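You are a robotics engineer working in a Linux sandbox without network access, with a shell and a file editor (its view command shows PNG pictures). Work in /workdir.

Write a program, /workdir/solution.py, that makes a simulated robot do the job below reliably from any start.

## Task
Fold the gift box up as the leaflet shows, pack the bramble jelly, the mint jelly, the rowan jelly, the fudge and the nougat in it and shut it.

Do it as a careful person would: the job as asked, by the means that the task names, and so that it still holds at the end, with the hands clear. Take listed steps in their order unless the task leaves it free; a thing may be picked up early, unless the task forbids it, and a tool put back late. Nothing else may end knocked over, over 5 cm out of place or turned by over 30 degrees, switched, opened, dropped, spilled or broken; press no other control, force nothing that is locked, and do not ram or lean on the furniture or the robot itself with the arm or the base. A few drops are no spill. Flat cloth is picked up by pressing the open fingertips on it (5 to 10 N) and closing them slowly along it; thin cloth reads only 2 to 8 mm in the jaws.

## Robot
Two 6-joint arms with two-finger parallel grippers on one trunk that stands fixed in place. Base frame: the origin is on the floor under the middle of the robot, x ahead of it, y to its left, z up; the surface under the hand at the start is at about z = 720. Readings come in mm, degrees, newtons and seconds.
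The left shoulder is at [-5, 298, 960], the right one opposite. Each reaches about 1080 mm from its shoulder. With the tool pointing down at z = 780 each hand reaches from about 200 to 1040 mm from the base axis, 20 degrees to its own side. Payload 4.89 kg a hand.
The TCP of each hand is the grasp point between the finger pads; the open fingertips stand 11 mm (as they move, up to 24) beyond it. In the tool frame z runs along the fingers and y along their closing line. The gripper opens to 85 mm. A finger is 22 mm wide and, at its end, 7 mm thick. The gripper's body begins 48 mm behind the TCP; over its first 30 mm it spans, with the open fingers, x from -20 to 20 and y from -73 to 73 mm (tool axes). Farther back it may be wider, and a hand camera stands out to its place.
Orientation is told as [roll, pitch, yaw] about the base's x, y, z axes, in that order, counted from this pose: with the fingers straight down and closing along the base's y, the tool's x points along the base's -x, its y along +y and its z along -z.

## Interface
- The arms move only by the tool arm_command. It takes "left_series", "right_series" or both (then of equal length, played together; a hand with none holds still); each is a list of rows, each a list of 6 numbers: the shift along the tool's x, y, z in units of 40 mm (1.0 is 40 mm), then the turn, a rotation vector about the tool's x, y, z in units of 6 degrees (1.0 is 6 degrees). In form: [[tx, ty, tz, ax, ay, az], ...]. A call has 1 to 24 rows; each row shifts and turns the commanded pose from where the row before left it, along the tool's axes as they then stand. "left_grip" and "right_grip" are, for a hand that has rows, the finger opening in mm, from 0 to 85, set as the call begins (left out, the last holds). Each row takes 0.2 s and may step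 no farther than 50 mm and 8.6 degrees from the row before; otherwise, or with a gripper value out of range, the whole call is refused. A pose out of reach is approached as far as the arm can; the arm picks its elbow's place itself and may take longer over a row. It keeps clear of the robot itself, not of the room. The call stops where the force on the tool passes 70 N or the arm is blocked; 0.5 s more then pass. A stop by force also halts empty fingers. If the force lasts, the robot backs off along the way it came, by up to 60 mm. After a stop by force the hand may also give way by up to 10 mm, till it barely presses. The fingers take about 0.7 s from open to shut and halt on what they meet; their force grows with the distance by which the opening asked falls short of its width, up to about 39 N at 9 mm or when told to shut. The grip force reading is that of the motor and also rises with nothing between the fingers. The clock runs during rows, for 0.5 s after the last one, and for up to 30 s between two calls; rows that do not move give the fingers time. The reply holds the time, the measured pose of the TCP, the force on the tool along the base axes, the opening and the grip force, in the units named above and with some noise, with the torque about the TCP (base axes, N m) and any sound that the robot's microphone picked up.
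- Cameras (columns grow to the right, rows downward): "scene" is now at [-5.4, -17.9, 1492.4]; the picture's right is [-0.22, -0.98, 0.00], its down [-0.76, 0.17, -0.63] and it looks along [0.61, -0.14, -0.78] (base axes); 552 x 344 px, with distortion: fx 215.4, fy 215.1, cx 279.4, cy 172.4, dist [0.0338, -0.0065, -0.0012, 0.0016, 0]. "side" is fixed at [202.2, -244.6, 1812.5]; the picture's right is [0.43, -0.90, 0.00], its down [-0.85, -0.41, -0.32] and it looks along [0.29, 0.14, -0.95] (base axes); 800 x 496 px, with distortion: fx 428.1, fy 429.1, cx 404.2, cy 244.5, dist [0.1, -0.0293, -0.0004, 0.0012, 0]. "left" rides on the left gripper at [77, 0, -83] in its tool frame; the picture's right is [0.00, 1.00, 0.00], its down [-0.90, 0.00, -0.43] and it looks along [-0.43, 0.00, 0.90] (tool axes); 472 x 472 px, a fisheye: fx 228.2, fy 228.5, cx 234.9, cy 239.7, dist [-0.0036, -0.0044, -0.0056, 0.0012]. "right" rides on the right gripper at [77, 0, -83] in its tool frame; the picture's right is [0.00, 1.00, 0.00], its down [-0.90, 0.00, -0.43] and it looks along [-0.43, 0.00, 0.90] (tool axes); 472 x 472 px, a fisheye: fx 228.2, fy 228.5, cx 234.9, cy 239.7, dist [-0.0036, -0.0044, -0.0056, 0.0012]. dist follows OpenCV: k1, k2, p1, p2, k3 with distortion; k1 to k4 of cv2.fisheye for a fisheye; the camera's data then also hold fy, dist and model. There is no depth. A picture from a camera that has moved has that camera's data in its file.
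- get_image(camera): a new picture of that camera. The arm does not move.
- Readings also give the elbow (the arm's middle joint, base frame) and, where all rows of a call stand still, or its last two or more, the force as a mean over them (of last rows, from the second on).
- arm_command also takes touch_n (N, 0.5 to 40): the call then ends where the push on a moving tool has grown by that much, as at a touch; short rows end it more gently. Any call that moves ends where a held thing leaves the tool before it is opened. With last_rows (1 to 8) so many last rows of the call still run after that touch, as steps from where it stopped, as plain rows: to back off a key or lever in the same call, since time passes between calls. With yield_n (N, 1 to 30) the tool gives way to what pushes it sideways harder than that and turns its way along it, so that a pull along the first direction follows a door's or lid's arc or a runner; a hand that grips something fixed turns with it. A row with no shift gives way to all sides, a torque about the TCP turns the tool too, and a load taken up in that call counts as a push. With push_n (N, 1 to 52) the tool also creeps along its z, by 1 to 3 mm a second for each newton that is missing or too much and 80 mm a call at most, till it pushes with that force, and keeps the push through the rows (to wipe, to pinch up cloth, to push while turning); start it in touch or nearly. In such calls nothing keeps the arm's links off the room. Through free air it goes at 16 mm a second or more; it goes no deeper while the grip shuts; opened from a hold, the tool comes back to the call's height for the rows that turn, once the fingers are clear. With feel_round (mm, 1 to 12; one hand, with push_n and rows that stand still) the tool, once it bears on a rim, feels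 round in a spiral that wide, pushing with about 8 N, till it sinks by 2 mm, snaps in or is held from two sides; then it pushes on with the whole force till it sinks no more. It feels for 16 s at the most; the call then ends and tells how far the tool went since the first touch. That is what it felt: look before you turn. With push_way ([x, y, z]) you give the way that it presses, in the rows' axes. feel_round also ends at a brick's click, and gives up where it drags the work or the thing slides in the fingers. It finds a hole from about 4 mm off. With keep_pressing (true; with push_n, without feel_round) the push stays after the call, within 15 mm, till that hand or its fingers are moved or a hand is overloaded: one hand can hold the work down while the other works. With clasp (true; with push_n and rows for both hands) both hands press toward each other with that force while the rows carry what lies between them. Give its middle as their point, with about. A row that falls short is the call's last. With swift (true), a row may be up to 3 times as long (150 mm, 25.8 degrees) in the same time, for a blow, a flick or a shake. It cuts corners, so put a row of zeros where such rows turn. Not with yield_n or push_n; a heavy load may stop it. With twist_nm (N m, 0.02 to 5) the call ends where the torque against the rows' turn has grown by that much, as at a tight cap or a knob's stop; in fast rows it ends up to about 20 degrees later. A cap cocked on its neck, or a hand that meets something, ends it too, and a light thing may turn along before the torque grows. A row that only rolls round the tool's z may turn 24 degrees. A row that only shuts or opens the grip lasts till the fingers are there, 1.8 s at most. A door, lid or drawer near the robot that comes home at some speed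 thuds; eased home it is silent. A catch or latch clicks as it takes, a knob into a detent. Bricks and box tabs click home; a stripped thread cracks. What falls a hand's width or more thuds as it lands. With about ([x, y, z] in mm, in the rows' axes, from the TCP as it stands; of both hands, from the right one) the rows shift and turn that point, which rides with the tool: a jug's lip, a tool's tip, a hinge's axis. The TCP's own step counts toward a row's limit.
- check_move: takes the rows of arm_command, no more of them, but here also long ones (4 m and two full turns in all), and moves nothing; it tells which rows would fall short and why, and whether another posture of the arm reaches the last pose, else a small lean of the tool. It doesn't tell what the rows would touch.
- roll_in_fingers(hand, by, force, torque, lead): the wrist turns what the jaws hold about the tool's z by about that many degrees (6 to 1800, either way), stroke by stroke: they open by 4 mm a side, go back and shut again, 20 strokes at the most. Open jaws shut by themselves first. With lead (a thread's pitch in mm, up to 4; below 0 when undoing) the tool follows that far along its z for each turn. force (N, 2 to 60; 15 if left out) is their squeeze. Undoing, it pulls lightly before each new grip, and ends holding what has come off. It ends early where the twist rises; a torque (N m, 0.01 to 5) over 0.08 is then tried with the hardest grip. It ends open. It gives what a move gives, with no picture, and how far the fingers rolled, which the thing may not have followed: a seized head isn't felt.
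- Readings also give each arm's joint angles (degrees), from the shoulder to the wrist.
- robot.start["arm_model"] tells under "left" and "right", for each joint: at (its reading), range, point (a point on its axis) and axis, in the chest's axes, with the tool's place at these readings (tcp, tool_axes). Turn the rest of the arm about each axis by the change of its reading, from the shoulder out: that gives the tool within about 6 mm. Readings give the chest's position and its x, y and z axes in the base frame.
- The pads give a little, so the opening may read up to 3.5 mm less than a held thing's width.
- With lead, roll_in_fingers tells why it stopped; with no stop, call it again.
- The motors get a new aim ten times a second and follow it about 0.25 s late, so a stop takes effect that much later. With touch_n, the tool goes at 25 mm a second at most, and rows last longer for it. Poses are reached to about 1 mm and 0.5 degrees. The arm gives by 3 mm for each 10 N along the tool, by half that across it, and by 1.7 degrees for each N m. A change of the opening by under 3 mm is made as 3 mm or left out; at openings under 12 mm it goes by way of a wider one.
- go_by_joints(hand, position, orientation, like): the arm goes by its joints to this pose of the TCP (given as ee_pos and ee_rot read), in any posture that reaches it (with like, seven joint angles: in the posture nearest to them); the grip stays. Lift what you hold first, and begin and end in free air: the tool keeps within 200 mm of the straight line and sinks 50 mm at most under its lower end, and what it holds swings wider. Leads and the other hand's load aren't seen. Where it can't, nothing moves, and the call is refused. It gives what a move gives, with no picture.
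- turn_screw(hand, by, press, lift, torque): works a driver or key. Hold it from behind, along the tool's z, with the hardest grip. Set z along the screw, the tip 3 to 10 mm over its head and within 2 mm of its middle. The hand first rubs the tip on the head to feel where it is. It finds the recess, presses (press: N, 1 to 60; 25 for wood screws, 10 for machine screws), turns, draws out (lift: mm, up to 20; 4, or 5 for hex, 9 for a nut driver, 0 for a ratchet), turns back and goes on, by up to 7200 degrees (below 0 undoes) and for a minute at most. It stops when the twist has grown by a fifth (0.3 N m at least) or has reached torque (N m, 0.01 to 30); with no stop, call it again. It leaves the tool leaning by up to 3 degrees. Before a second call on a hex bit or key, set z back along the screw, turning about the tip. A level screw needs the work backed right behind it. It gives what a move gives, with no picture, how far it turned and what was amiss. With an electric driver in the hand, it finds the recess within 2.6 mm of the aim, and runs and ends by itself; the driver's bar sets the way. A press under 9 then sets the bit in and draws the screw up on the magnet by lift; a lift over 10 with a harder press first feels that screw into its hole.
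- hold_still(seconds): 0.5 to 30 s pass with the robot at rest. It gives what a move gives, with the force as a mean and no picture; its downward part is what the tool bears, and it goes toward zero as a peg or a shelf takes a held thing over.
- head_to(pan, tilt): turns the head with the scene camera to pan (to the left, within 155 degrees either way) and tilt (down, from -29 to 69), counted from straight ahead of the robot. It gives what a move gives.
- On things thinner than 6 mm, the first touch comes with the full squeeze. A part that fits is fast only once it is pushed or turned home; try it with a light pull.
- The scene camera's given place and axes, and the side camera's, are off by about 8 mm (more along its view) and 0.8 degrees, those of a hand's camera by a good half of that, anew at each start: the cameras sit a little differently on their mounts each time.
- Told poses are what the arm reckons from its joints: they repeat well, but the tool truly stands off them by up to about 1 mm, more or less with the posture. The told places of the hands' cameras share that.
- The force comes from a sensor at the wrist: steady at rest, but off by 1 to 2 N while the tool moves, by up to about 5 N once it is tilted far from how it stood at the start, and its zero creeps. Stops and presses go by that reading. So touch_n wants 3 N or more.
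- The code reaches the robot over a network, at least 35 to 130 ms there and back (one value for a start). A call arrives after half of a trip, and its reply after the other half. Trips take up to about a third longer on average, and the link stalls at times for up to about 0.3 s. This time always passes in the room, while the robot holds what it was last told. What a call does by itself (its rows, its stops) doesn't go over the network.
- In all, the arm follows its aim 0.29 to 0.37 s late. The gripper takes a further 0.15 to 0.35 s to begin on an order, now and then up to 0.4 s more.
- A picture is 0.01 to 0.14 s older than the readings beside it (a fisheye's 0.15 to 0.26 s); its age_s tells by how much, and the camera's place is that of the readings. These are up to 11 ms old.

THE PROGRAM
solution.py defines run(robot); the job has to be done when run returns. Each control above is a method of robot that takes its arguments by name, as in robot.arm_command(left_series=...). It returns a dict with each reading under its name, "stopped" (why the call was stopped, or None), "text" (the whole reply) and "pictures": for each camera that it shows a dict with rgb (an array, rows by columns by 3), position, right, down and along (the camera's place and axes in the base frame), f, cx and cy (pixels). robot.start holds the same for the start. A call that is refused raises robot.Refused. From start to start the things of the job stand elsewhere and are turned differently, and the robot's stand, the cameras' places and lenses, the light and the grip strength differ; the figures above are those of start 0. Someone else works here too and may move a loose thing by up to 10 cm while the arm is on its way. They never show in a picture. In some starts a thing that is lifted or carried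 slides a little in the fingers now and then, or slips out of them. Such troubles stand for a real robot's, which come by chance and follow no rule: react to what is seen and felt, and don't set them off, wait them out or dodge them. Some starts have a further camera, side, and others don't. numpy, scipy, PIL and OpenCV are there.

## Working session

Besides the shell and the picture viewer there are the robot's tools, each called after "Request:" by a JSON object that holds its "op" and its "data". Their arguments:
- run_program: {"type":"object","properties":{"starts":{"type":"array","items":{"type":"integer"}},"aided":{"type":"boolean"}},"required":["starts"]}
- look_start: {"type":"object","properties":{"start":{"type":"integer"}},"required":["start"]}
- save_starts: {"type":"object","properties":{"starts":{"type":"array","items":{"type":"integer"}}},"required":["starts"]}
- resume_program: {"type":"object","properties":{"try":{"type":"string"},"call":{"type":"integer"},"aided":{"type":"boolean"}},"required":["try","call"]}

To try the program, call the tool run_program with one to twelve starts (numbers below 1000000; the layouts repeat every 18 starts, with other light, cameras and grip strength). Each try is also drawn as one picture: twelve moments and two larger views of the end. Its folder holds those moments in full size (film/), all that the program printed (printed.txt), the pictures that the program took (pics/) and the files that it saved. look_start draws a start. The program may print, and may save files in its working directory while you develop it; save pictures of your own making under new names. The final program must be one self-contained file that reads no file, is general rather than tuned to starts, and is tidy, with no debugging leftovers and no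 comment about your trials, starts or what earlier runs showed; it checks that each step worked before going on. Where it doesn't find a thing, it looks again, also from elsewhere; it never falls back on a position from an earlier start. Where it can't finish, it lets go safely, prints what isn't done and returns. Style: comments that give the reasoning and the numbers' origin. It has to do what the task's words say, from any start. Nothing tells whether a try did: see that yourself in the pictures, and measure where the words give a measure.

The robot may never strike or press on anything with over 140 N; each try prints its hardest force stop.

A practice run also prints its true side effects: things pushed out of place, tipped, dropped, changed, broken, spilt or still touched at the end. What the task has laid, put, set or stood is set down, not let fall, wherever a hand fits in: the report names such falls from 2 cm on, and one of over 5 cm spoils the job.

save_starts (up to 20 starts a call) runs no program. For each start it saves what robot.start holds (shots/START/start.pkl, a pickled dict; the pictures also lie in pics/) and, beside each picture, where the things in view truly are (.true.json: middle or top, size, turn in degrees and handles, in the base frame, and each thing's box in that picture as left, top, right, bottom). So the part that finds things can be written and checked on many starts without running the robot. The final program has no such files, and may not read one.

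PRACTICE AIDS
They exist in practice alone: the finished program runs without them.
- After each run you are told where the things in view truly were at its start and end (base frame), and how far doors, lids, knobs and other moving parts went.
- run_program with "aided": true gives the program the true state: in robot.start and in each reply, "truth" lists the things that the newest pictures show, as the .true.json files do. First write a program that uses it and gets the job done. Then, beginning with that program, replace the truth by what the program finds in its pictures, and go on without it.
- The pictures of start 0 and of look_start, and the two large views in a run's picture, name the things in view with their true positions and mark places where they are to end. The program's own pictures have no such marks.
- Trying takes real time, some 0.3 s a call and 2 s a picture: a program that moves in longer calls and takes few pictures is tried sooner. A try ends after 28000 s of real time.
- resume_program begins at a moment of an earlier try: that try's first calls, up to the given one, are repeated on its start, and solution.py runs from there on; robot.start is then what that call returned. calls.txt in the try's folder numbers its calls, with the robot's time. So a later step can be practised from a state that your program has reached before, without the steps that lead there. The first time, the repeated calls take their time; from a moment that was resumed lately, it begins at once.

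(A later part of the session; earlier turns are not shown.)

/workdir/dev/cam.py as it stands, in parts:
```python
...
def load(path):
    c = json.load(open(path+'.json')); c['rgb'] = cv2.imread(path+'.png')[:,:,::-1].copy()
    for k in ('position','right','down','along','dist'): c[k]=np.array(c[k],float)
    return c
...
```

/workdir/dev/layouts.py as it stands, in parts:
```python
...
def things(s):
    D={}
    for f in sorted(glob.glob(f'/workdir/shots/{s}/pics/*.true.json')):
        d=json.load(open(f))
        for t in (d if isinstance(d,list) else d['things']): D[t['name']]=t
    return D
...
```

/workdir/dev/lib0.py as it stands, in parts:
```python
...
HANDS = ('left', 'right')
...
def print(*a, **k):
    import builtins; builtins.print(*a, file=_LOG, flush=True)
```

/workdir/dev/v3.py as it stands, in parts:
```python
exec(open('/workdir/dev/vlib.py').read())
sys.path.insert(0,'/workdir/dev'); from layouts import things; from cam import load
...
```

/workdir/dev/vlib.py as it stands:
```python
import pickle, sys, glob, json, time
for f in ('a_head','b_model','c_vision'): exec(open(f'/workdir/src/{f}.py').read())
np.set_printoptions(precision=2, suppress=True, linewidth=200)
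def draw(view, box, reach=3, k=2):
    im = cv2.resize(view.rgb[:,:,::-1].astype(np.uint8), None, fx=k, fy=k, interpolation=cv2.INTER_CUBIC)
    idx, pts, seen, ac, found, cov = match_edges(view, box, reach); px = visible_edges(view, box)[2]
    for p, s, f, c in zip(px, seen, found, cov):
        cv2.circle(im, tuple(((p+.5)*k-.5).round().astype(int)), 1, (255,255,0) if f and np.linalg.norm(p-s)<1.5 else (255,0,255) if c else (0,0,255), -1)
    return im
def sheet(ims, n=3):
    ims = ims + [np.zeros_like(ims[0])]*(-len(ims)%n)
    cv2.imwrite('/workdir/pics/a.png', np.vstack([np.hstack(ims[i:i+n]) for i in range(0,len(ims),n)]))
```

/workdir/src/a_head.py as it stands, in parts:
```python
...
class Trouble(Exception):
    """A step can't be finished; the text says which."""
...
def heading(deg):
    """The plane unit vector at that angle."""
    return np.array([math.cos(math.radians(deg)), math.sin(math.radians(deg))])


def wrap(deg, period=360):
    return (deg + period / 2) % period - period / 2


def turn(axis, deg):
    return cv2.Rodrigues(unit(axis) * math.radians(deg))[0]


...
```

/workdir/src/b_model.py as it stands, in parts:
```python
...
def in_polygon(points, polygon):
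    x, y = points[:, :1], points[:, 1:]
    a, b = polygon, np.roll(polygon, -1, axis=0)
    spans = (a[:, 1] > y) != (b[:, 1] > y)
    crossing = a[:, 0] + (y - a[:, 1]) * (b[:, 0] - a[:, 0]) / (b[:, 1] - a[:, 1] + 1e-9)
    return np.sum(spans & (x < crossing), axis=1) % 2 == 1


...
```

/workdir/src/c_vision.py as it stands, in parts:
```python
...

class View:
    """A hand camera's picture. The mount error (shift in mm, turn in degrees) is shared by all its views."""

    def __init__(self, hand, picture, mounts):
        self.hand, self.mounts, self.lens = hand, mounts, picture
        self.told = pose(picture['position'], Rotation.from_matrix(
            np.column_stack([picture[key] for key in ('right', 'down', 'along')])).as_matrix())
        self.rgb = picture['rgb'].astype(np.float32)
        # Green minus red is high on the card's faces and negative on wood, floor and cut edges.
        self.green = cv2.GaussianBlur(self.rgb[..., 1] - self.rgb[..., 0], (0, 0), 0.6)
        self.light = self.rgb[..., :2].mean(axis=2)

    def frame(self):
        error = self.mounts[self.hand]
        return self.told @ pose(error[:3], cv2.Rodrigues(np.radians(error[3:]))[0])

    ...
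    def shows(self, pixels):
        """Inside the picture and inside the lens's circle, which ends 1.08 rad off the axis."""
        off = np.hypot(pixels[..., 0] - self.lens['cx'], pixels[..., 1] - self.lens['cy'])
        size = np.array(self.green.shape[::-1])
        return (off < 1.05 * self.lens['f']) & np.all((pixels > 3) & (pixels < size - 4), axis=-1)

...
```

View /workdir/pics/a.png

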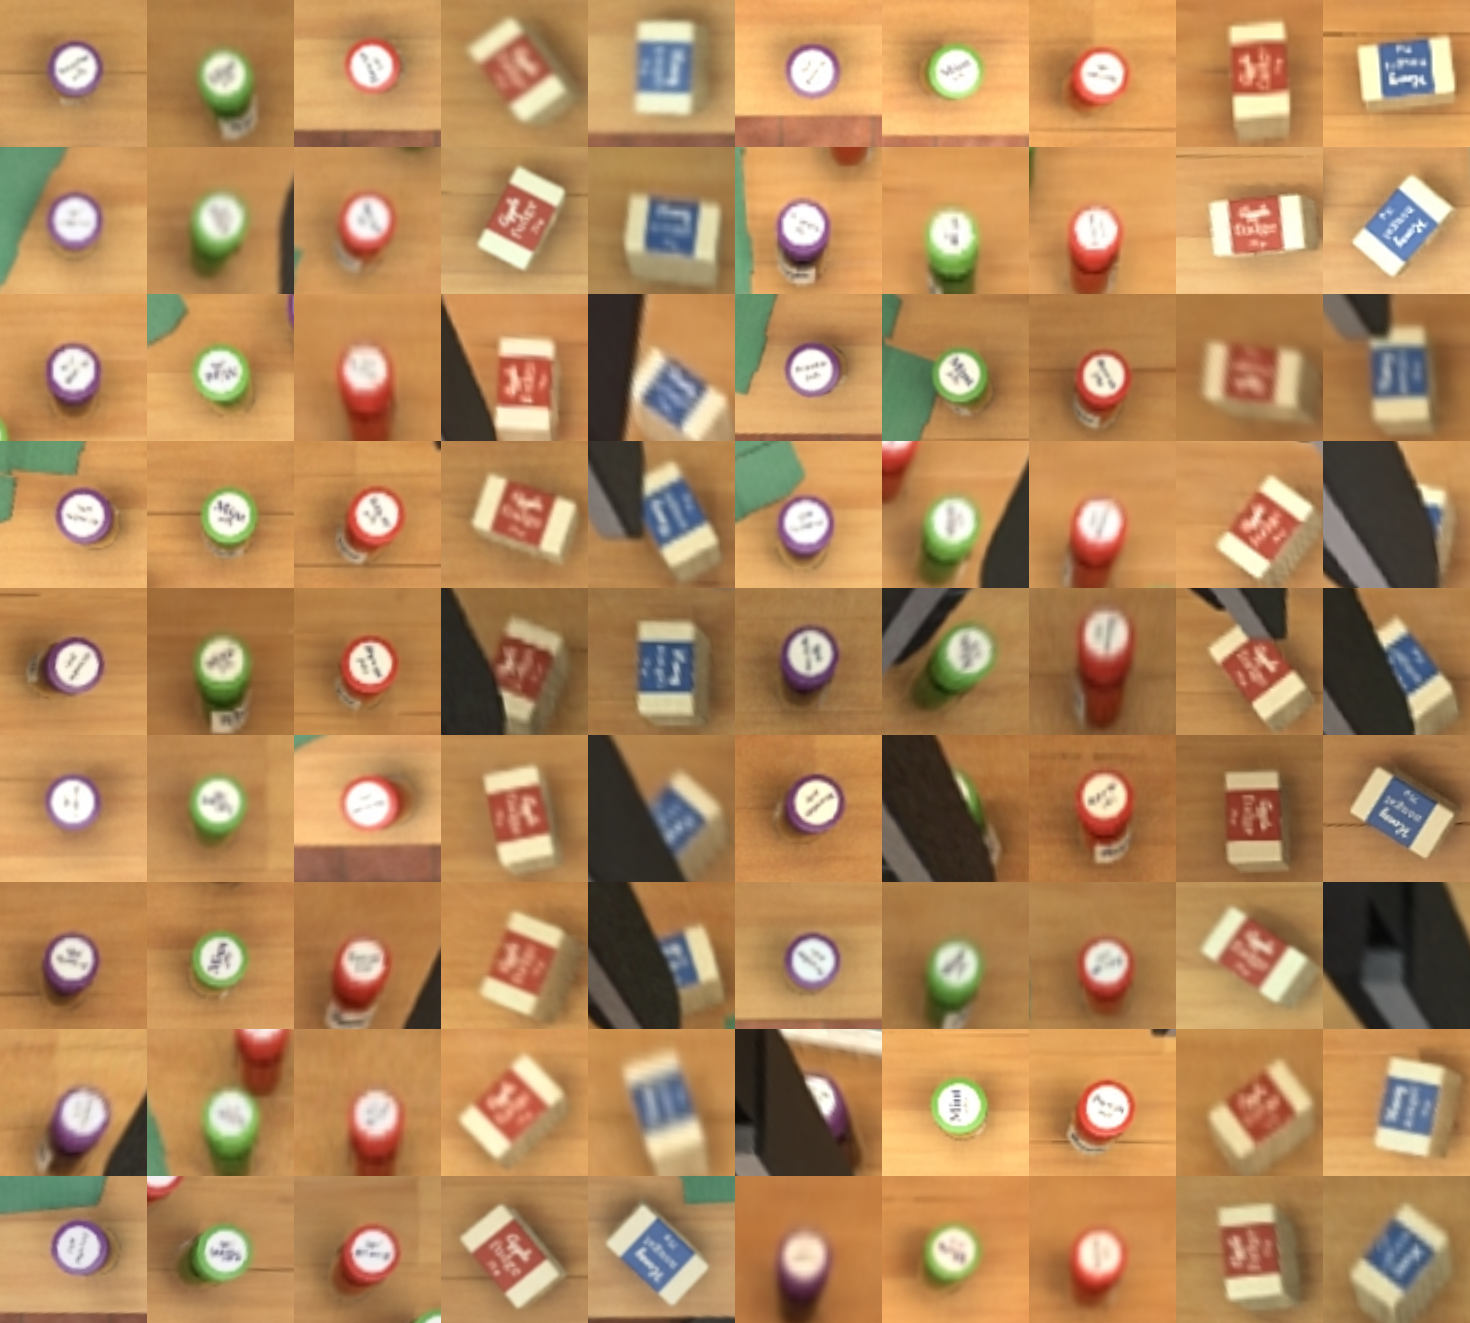

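```bash
cd /workdir; cat > src/d_find.py <<'E'

# ---------------------------------------------------------------- finding things

class Item:
    """A thing to pack: a jar (white disc in a coloured lid) or a carton (coloured band, cream ends)."""

    def __init__(self, name, colour, is_jar):
        self.name, self.colour, self.is_jar = name, colour, is_jar
        self.length, self.width, self.height = (43, 43, 42) if is_jar else (70, 42, 24)
        self.radius = 21.5 if is_jar else 41
        self.place, self.yaw = None, 0.


def colour_masks(rgb):
    """Colour classes, by hue, saturation and value as measured once the wood is balanced to WOOD."""
    hue, strength, value = np.moveaxis(cv2.cvtColor(rgb / np.float32(255), cv2.COLOR_RGB2HSV), -1, 0)

    def band(low, high, least):
        return ((hue - low) % 360 < (high - low) % 360) & (strength > least) & (value > 0.22)

    return {'wood': band(23, 42, 0.42), 'card': band(125, 180, 0.2), 'pale': (strength < 0.38) & (value > 0.55),
            'red': band(345, 17, 0.42), 'purple': band(255, 330, 0.22), 'lime': band(70, 125, 0.3),
            'blue': band(195, 245, 0.25), 'seen': (value > 0.3) & ((strength > 0.25) | (value > 0.55))}


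class Grid:
    """A map of a level plane; rows run along the base's x, columns along its y."""

    def __init__(self, low, high, cell):
        self.low, self.cell = np.array(low, float), cell
        self.points = np.stack(np.meshgrid(*(np.arange(a, b + 0.1, cell) for a, b in zip(low, high)),
                                           indexing='ij'), axis=-1).astype(float)

    def masks(self, view, height):
        pixels = view.pixels(np.dstack([self.points, np.full(self.points.shape[:2], height)]))
        return colour_masks(view.read(view.balanced, pixels) * view.shows(pixels)[..., None])

    def read(self, image, points):
        cells = np.moveaxis((np.asarray(points, float)[..., :2] - self.low) / self.cell, -1, 0)
        return ndimage.map_coordinates(image, cells.reshape(2, -1), order=1, mode='nearest').reshape(cells.shape[1:])


def table_grid(cell):
    """All that the arms can reach in front of the robot, with a border."""
    return Grid((300, -800), (1250, 800), cell)


def stencil(size, cell, yaw):
    """Coordinates of a square of cells in a frame that is turned by yaw about its middle."""
    grid = Grid((-size, -size), (size, size), cell)
    return grid.points @ turn(Z, yaw)[:2, :2]


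def mean_under(mask, shape):
    return cv2.filter2D(mask.astype(np.float32), -1, shape.astype(np.float32) / shape.sum(),
                        borderType=cv2.BORDER_CONSTANT)


def guess_blank(views, table_z):
    """The flat blank's place to about 5 mm and 2 degrees: its outline slid and turned over the card's colour."""
    grid = table_grid(6)
    votes = 0
    for view in views:
        masks = grid.masks(view, table_z)
        votes = votes + 2. * masks['card'] - masks['seen']
    middle, best = np.array([0, 75]), (0, None)
    for yaw in range(-180, 180, 3):
        points = stencil(324, 6, yaw) + middle
        inside = np.any([in_polygon(points.reshape(-1, 2), panel.outline) for panel in PANELS.values()], axis=0)
        inside = inside.reshape(points.shape[:2])
        score = mean_under(np.sign(votes), inside) - mean_under(
            np.sign(votes), ndimage.binary_dilation(inside, iterations=3) & ~inside)
        if score.max() > best[0]:
            x, y = grid.points.reshape(-1, 2)[score.argmax()] - turn(Z, yaw)[:2, :2] @ middle
            best = score.max(), Box(x=x, y=y, z=table_z, yaw=float(yaw))
    return best[1] if best[0] > 1.2 else None   # a perfect match scores 2


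def match_item(item, view, grid, floor_z, yaws):
    """The best match of the item's top: score from 0 to 1, place and yaw."""
    masks, best = grid.masks(view, floor_z + item.height), (0, None, 0)
    if masks[item.colour].sum() * grid.cell ** 2 < 150:
        return best
    for yaw in [0] if item.is_jar else yaws:
        u, v = np.abs(np.moveaxis(stencil(48, grid.cell, yaw), -1, 0))
        if item.is_jar:
            reach = np.hypot(u, v)
            pale, coloured, around = reach < 16, (reach > 17) & (reach < 21.5), (reach > 17) & (reach < 27)
        else:
            pale, coloured = (u > 21) & (u < 35) & (v < 21), (u < 20) & (v < 21)
            around = (u < 41) & (v < 27) & ((u > 36) | (v > 22))
        score = mean_under(masks[item.colour], coloured) * mean_under(masks['pale'], pale) * (
            1 - mean_under(masks['pale'], around))
        if score.max() > best[0]:
            best = float(score.max()), grid.points.reshape(-1, 2)[score.argmax()], float(yaw)
    return best


def find_item(item, views, floor_z):
    """Score, place and yaw of the item from the view that shows it best, or None."""
    found = []
    for view in views:
        score, place, yaw = match_item(item, view, table_grid(3), floor_z, range(0, 180, 15))
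        if score > 0.1:
            score, place, yaw = match_item(item, view, Grid(place - 60, place + 60, 1), floor_z,
                                           np.arange(yaw - 12, yaw + 13, 2))
            found.append((score, place, yaw))
    best = max(found, key=lambda match: match[0], default=None)
    return best if best and best[0] > 0.3 else None


class Table:
    """The table's near edge, and how far each spot lies from the things that stand on it for good."""

    def __init__(self, views, box, items):
        self.grid = grid = table_grid(4)
        free = np.zeros(grid.points.shape[:2], bool)
        for view in views:
            free |= ndimage.binary_opening(grid.masks(view, box['z'])['wood'], iterations=2)
        columns = free[:, free.sum(axis=0) * grid.cell > 200]
        if not columns.size:
            raise Trouble('the table is not in sight')
        depth = ndimage.uniform_filter1d(columns.astype(float), 9, axis=0)
        self.edge = grid.low[0] + grid.cell * np.median(np.argmax(depth > 0.5, axis=0))
        free |= blank_distance(box, grid.points) < 12
        for item in items:
            # What an item hides from the cameras is table too.
            free |= np.linalg.norm(grid.points - item.place, axis=-1) < item.radius + 12
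        free |= grid.points[..., 0] < self.edge + 12
        taken = ndimage.binary_opening(~free, iterations=6)
        self.room = ndimage.distance_transform_edt(~taken) * grid.cell

    def clearance(self, points):
        return self.grid.read(self.room, points)


def blank_distance(box, points):
    """How far points lie outside the rectangle round the flat blank."""
    local = (np.asarray(points)[..., :2] - (box['x'], box['y'])) @ turn(Z, box['yaw'])[:2, :2]
    low, high = (-SIDE_X - SIDE_HEIGHT, INNER_Y - WALL_HEIGHT), (SIDE_X + SIDE_HEIGHT, FLAP_Y + FLAP_HEIGHT)
    return np.linalg.norm(local - np.clip(local, low, high), axis=-1)

E
python3 - <<'E'
s=open('/workdir/src/c_vision.py').read()
s=s.replace("""        self.rgb = picture['rgb'].astype(np.float32)
        # Green minus red is high on the card's faces and negative on wood, floor and cut edges.
        self.green = cv2.GaussianBlur(self.rgb[..., 1] - self.rgb[..., 0], (0, 0), 0.6)
        self.light = self.rgb[..., :2].mean(axis=2)
""","""        rgb = picture['rgb'].astype(np.float32)
        hue, strength, value = np.moveaxis(cv2.cvtColor(rgb / 255, cv2.COLOR_RGB2HSV), -1, 0)
        wood = (hue > 23) & (hue < 45) & (strength > 0.4) & (value > 0.3)
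        self.balanced = rgb * (WOOD / np.median(rgb[wood], axis=0)) if wood.sum() > 1000 else rgb
        # Green minus red is high on the card's faces and negative on wood, floor and cut edges.
        self.green = cv2.GaussianBlur(self.balanced[..., 1] - self.balanced[..., 0], (0, 0), 0.6)
        self.light = self.balanced[..., :2].mean(axis=2)
""").replace("class View:","""WOOD = np.float32([200, 143, 80])   # the table's usual colour; scaling it to this undoes light and colour cast


class View:""")
open('/workdir/src/c_vision.py','w').write(s)
s=open('/workdir/dev/vlib.py').read().replace("'c_vision')","'c_vision','d_find')").replace("view.rgb[:,:,::-1].astype","view.lens['rgb'][:,:,::-1].astype")
s+="""
def new_items(): return [Item('bramble jelly','purple',True),Item('mint jelly','lime',True),Item('rowan jelly','red',True),Item('fudge','red',False),Item('nougat','blue',False)]
"""
open('/workdir/dev/vlib.py','w').write(s)
E
cat > dev/v4.py <<'E'
exec(open('/workdir/dev/vlib.py').read())
sys.path.insert(0,'/workdir/dev'); from layouts import things; from cam import load
ims=[]
for s in range(18):
    D=things(s); mounts={h:np.zeros(6) for h in HANDS}
    views=[View(h,load(f'/workdir/shots/{s}/pics/000_{h}'),mounts) for h in HANDS]; t=time.time()
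    box=guess_blank(views,720); t1=time.time(); b=D['gift box']; out=f'{s} '
    if box is None: print(s,'no blank'); continue
    out+=str(np.array([box['x']-b['centre'][0],box['y']-b['centre'][1],wrap(box['yaw']-b['yaw'])]).round())
    items=new_items()
    for it in items:
        r=find_item(it,views,720)
        if r: it.place=r[1]; out+=' %.2f:%.0f'%(r[0],np.linalg.norm(r[1]-D[it.name]['centre'][:2]))+('' if it.is_jar else '/%.0f'%wrap(r[2]-D[it.name]['yaw'],180))
        else: out+=' none'
    T=Table(views,box,[i for i in items if i.place is not None]); print(out,'edge',T.edge,'%.1f %.1f'%(t1-t,time.time()-t1))
    ims.append(np.clip(T.room*4,0,255).astype(np.uint8)[::-1,::-1].copy())
sheet(ims,3)
E
python3 dev/v4.py
```

```text
0 no blank
1 no blank
2 no blank
3 no blank
4 no blank
5 no blank
6 no blank
7 no blank
8 no blank
9 no blank
10 no blank
11 no blank
12 no blank
13 no blank
14 no blank
15 no blank
16 no blank
17 no blankTraceback (most recent call last):
  File "/workdir/dev/v4.py", line 17, in <module>
    sheet(ims,3)
    ~~~~~^^^^^^^
  File "<string>", line 11, in sheet
IndexError: list index out of range
```

```bash
cd /workdir; cat > dev/v5.py <<'E'
exec(open('/workdir/dev/vlib.py').read())
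sys.path.insert(0,'/workdir/dev'); from layouts import things; from cam import load
COL={'seen':(90,90,90),'wood':(60,120,180),'card':(100,160,0),'pale':(255,255,255),'red':(0,0,255),'purple':(200,0,160),'lime':(0,255,100),'blue':(255,80,0)}
ims=[]
for s in (0,9,12):
    mounts={h:np.zeros(6) for h in HANDS}
    for h in HANDS:
        v=View(h,load(f'/workdir/shots/{s}/pics/000_{h}'),mounts); m=table_grid(2.5).masks(v,720)
        im=np.zeros(m['wood'].shape+(3,),np.uint8)
        for k,c in COL.items(): im[m[k]]=c
        ims.append(im[::-1,::-1])
sheet(ims,2)
E
python3 dev/v5.py
```

```text
(no output)
```

View /workdir/pics/a.png

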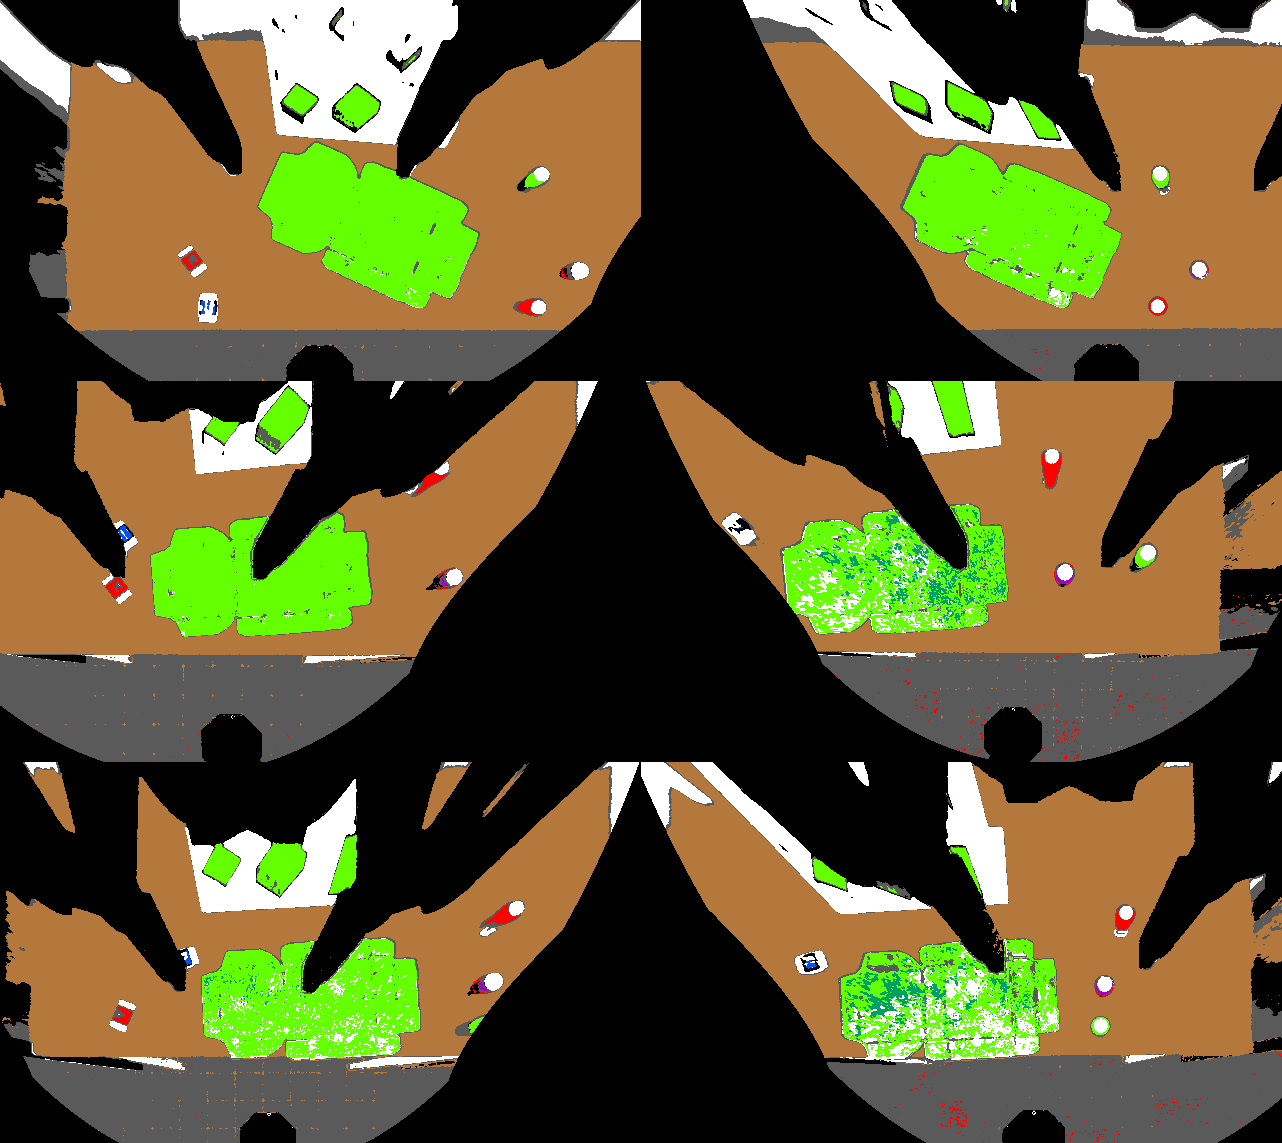

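```bash
cd /workdir; cat > dev/v6.py <<'E'
exec(open('/workdir/dev/vlib.py').read())
sys.path.insert(0,'/workdir/dev'); from layouts import things; from cam import load
W=[]; S={}
for s in range(18):
    for h in HANDS:
        rgb=load(f'/workdir/shots/{s}/pics/000_{h}')['rgb'].astype(np.float32)
        hue, st, v = np.moveaxis(cv2.cvtColor(rgb / 255, cv2.COLOR_RGB2HSV), -1, 0)
        W.append(np.median(rgb[(hue > 23) & (hue < 45) & (st > 0.4) & (v > 0.3)],0))
print(np.percentile(W,[0,50,100],axis=0)); WOOD=np.float32(np.median(W,0))
for s in range(18):
    D=things(s); mounts={h:np.zeros(6) for h in HANDS}; V={h:View(h,load(f'/workdir/shots/{s}/pics/000_{h}'),mounts) for h in HANDS}
    def add(k,v,pts):
        px=v.pixels(pts.reshape(1,-1,3)); c=v.read(v.balanced,px)
        if v.shows(px).all() and np.median(c.max(-1))>60: S.setdefault(k,[]).append(cv2.cvtColor(c/255,cv2.COLOR_RGB2HSV)[0])
    b=D['gift box']['centre']; g=Grid((-60,-60),(60,60),8).points
    for v in V.values():
        add('card',v,np.dstack([g+b[:2],np.full(g.shape[:2],723)]))
        add('floor',v,np.dstack([g*.5+(370,b[1]+(300 if v.hand=='left' else -300)),np.full(g.shape[:2],720)]))
        add('wood',v,np.dstack([g*(2,.3)+(b[0]+50,650 if v.hand=='left' else -630),np.full(g.shape[:2],720)]))
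    for it in new_items():
        v=V['right' if it.is_jar else 'left']; c=np.array(D[it.name]['centre']); c[2]=720+it.height
        if np.linalg.norm(c[:2]-v.eye()[:2])>260: continue
        # centre on the pale part
        gr=Grid(c[:2]-50,c[:2]+50,1); m=gr.masks(v,c[2])['pale']; c[:2]=gr.points[m].mean(0) if it.is_jar and m.sum()>300 else c[:2]
        if it.is_jar:
            a=np.array([[*heading(t),0] for t in range(0,360,10)]); add(it.name,v,c+a*19); add('disc',v,c+a*12)
        else:
            R=turn(Z,D[it.name]['yaw']); q=Grid((-12,-12),(12,12),3).points; q=np.dstack([q,q[...,0]*0]); add(it.name,v,c+q@R.T); add('cream',v,c+(q*(.15,1,1)+(28,0,0))@R.T)
for k,v in S.items():
    v=np.concatenate(v); v[:,0]=wrap(v[:,0]) if k in ('fudge','rowan jelly') else v[:,0]; print(k,len(v),*[np.percentile(v[:,i],[3,25,50,75,97]) for i in range(3)])
E
python3 dev/v6.py
```

```text
[[160. 117.  68.]
 [198. 146.  88.]
 [239. 174. 105.]]
card 9216 [ 26.43 133.29 134.6  136.09 138.67] [0.12 0.33 0.35 0.36 0.37] [0.21 0.55 0.56 0.58 0.61]
floor 7936 [15.54 17.21 18.12 19.14 37.2 ] [0.05 0.46 0.48 0.5  0.53] [0.27 0.5  0.56 0.61 0.7 ]
wood 8960 [18.91 30.75 31.63 32.4  34.02] [0.16 0.53 0.55 0.57 0.65] [0.16 0.71 0.78 0.81 0.86]
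bramble jelly 540 [  4.99  38.6  300.84 323.58 354.38] [0.01 0.28 0.32 0.38 0.54] [0.41 0.48 0.56 0.67 0.92]
disc 1224 [  4.88  34.36  99.46 213.64 347.25] [0.01 0.03 0.06 0.14 0.56] [0.49 0.82 0.93 0.98 1.08]
rowan jelly 360 [ 4.88  7.76 10.07 13.21 26.55] [0.08 0.52 0.65 0.71 0.81] [0.54 0.7  0.76 0.84 0.96]
mint jelly 324 [ 31.53  68.49  86.55  91.57 134.07] [0.03 0.41 0.45 0.49 0.56] [0.51 0.64 0.68 0.73 0.88]
nougat 324 [205.64 215.26 216.95 218.04 219.41] [0.14 0.24 0.37 0.43 0.51] [0.54 0.65 0.67 0.78 0.91]
cream 972 [32.58 43.25 45.98 49.53 59.77] [0.06 0.19 0.21 0.24 0.52] [0.64 0.93 1.   1.05 1.09]
fudge 648 [ 9.74 11.95 13.67 15.79 21.29] [0.3  0.44 0.52 0.6  0.68] [0.64 0.73 0.79 0.86 0.97]
```

```bash
cd /workdir; python3 - <<'E'
s=open('src/c_vision.py').read().replace("[200, 143, 80]","[198, 146, 88]"); open('src/c_vision.py','w').write(s)
s=open('src/d_find.py').read()
a=s.index("    return {'wood'"); b=s.index("\n\n\nclass Grid")
s=s[:a]+"""    return {'wood': band(25, 40, 0.42), 'card': band(116, 165, 0.22), 'pale': (strength < 0.3) & (value > 0.62),
            'red': band(345, 21, 0.38), 'purple': band(260, 345, 0.2), 'lime': band(62, 114, 0.25),
            'blue': band(200, 245, 0.2), 'seen': (value > 0.3) & ((strength > 0.25) | (value > 0.62))}"""+s[b:]
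open('src/d_find.py','w').write(s)
E
python3 dev/v4.py
```

```text
0 [ 0. -5.  0.] 0.62:4 0.62:4 0.91:7 0.66:4/0 0.65:4/2 edge 432.0 1.9 1.3
1 [ 1. -7.  0.] 0.50:3 0.82:1 0.89:1 0.78:8/-4 0.75:8/0 edge 528.0 1.9 1.7
2 [0. 1. 1.] 0.61:1 0.61:1 0.89:1 0.70:5/-1 0.35:11/6 edge 524.0 1.9 1.5
3 [-3. -1. -1.] 0.54:6 0.51:10 0.70:9 0.75:6/1 0.74:6/0 edge 524.0 1.8 1.3
4 [-4.  4.  2.] 0.65:2 0.88:4 0.71:3 0.74:14/3 0.39:25/-1 edge 568.0 1.8 1.3
5 [ 2. -1.  1.] 0.61:3 0.82:6 0.83:7 0.59:5/6 0.58:6/-2 edge 472.0 1.9 1.4
6 [-1. -4. -1.] 0.72:7 0.86:6 0.96:7 0.74:6/0 0.55:7/-1 edge 576.0 1.9 1.3
7 [-9.  1.  0.] 0.72:6 0.63:5 0.69:6 0.72:15/0 none edge 564.0 1.8 1.5
8 [-5. -1. -1.] 0.68:4 0.64:1 0.94:2 0.48:1/0 0.77:6/0 edge 524.0 1.8 1.6
9 [ 6. -2.  1.] 0.63:5 0.71:11 0.66:21 0.59:6/1 0.31:8/-1 edge 572.0 1.9 1.6
10 [-3. -1.  0.] 0.61:5 0.81:4 0.89:4 0.70:5/1 none edge 476.0 1.9 1.3
11 [-1.  6.  1.] 0.78:6 0.42:10 0.93:9 0.73:6/-1 0.67:5/2 edge 428.0 1.8 1.2
12 [-3. -1.  0.] 0.63:3 0.89:3 0.78:6 0.73:8/0 0.36:14/-1 edge 520.0 1.8 1.5
13 [-2. -5. -1.] 0.63:5 0.57:7 0.86:7 0.74:4/1 none edge 520.0 1.7 1.2
14 [-4. -4.  1.] 0.44:11 0.67:11 0.65:11 0.83:4/0 0.45:4/-1 edge 560.0 1.7 1.4
15 [-3. -6. -1.] 0.37:11 0.87:4 0.97:5 0.71:10/-1 0.71:10/0 edge 576.0 1.7 1.2
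16 [ 1. -3.  1.] 0.70:4 0.80:4 0.87:4 0.79:6/0 0.70:4/-2 edge 476.0 1.7 1.2
17 [-4. -2.  0.] 0.31:7 0.77:2 0.82:5 0.69:1/-6 0.49:6/1 edge 520.0 1.8 1.5
```

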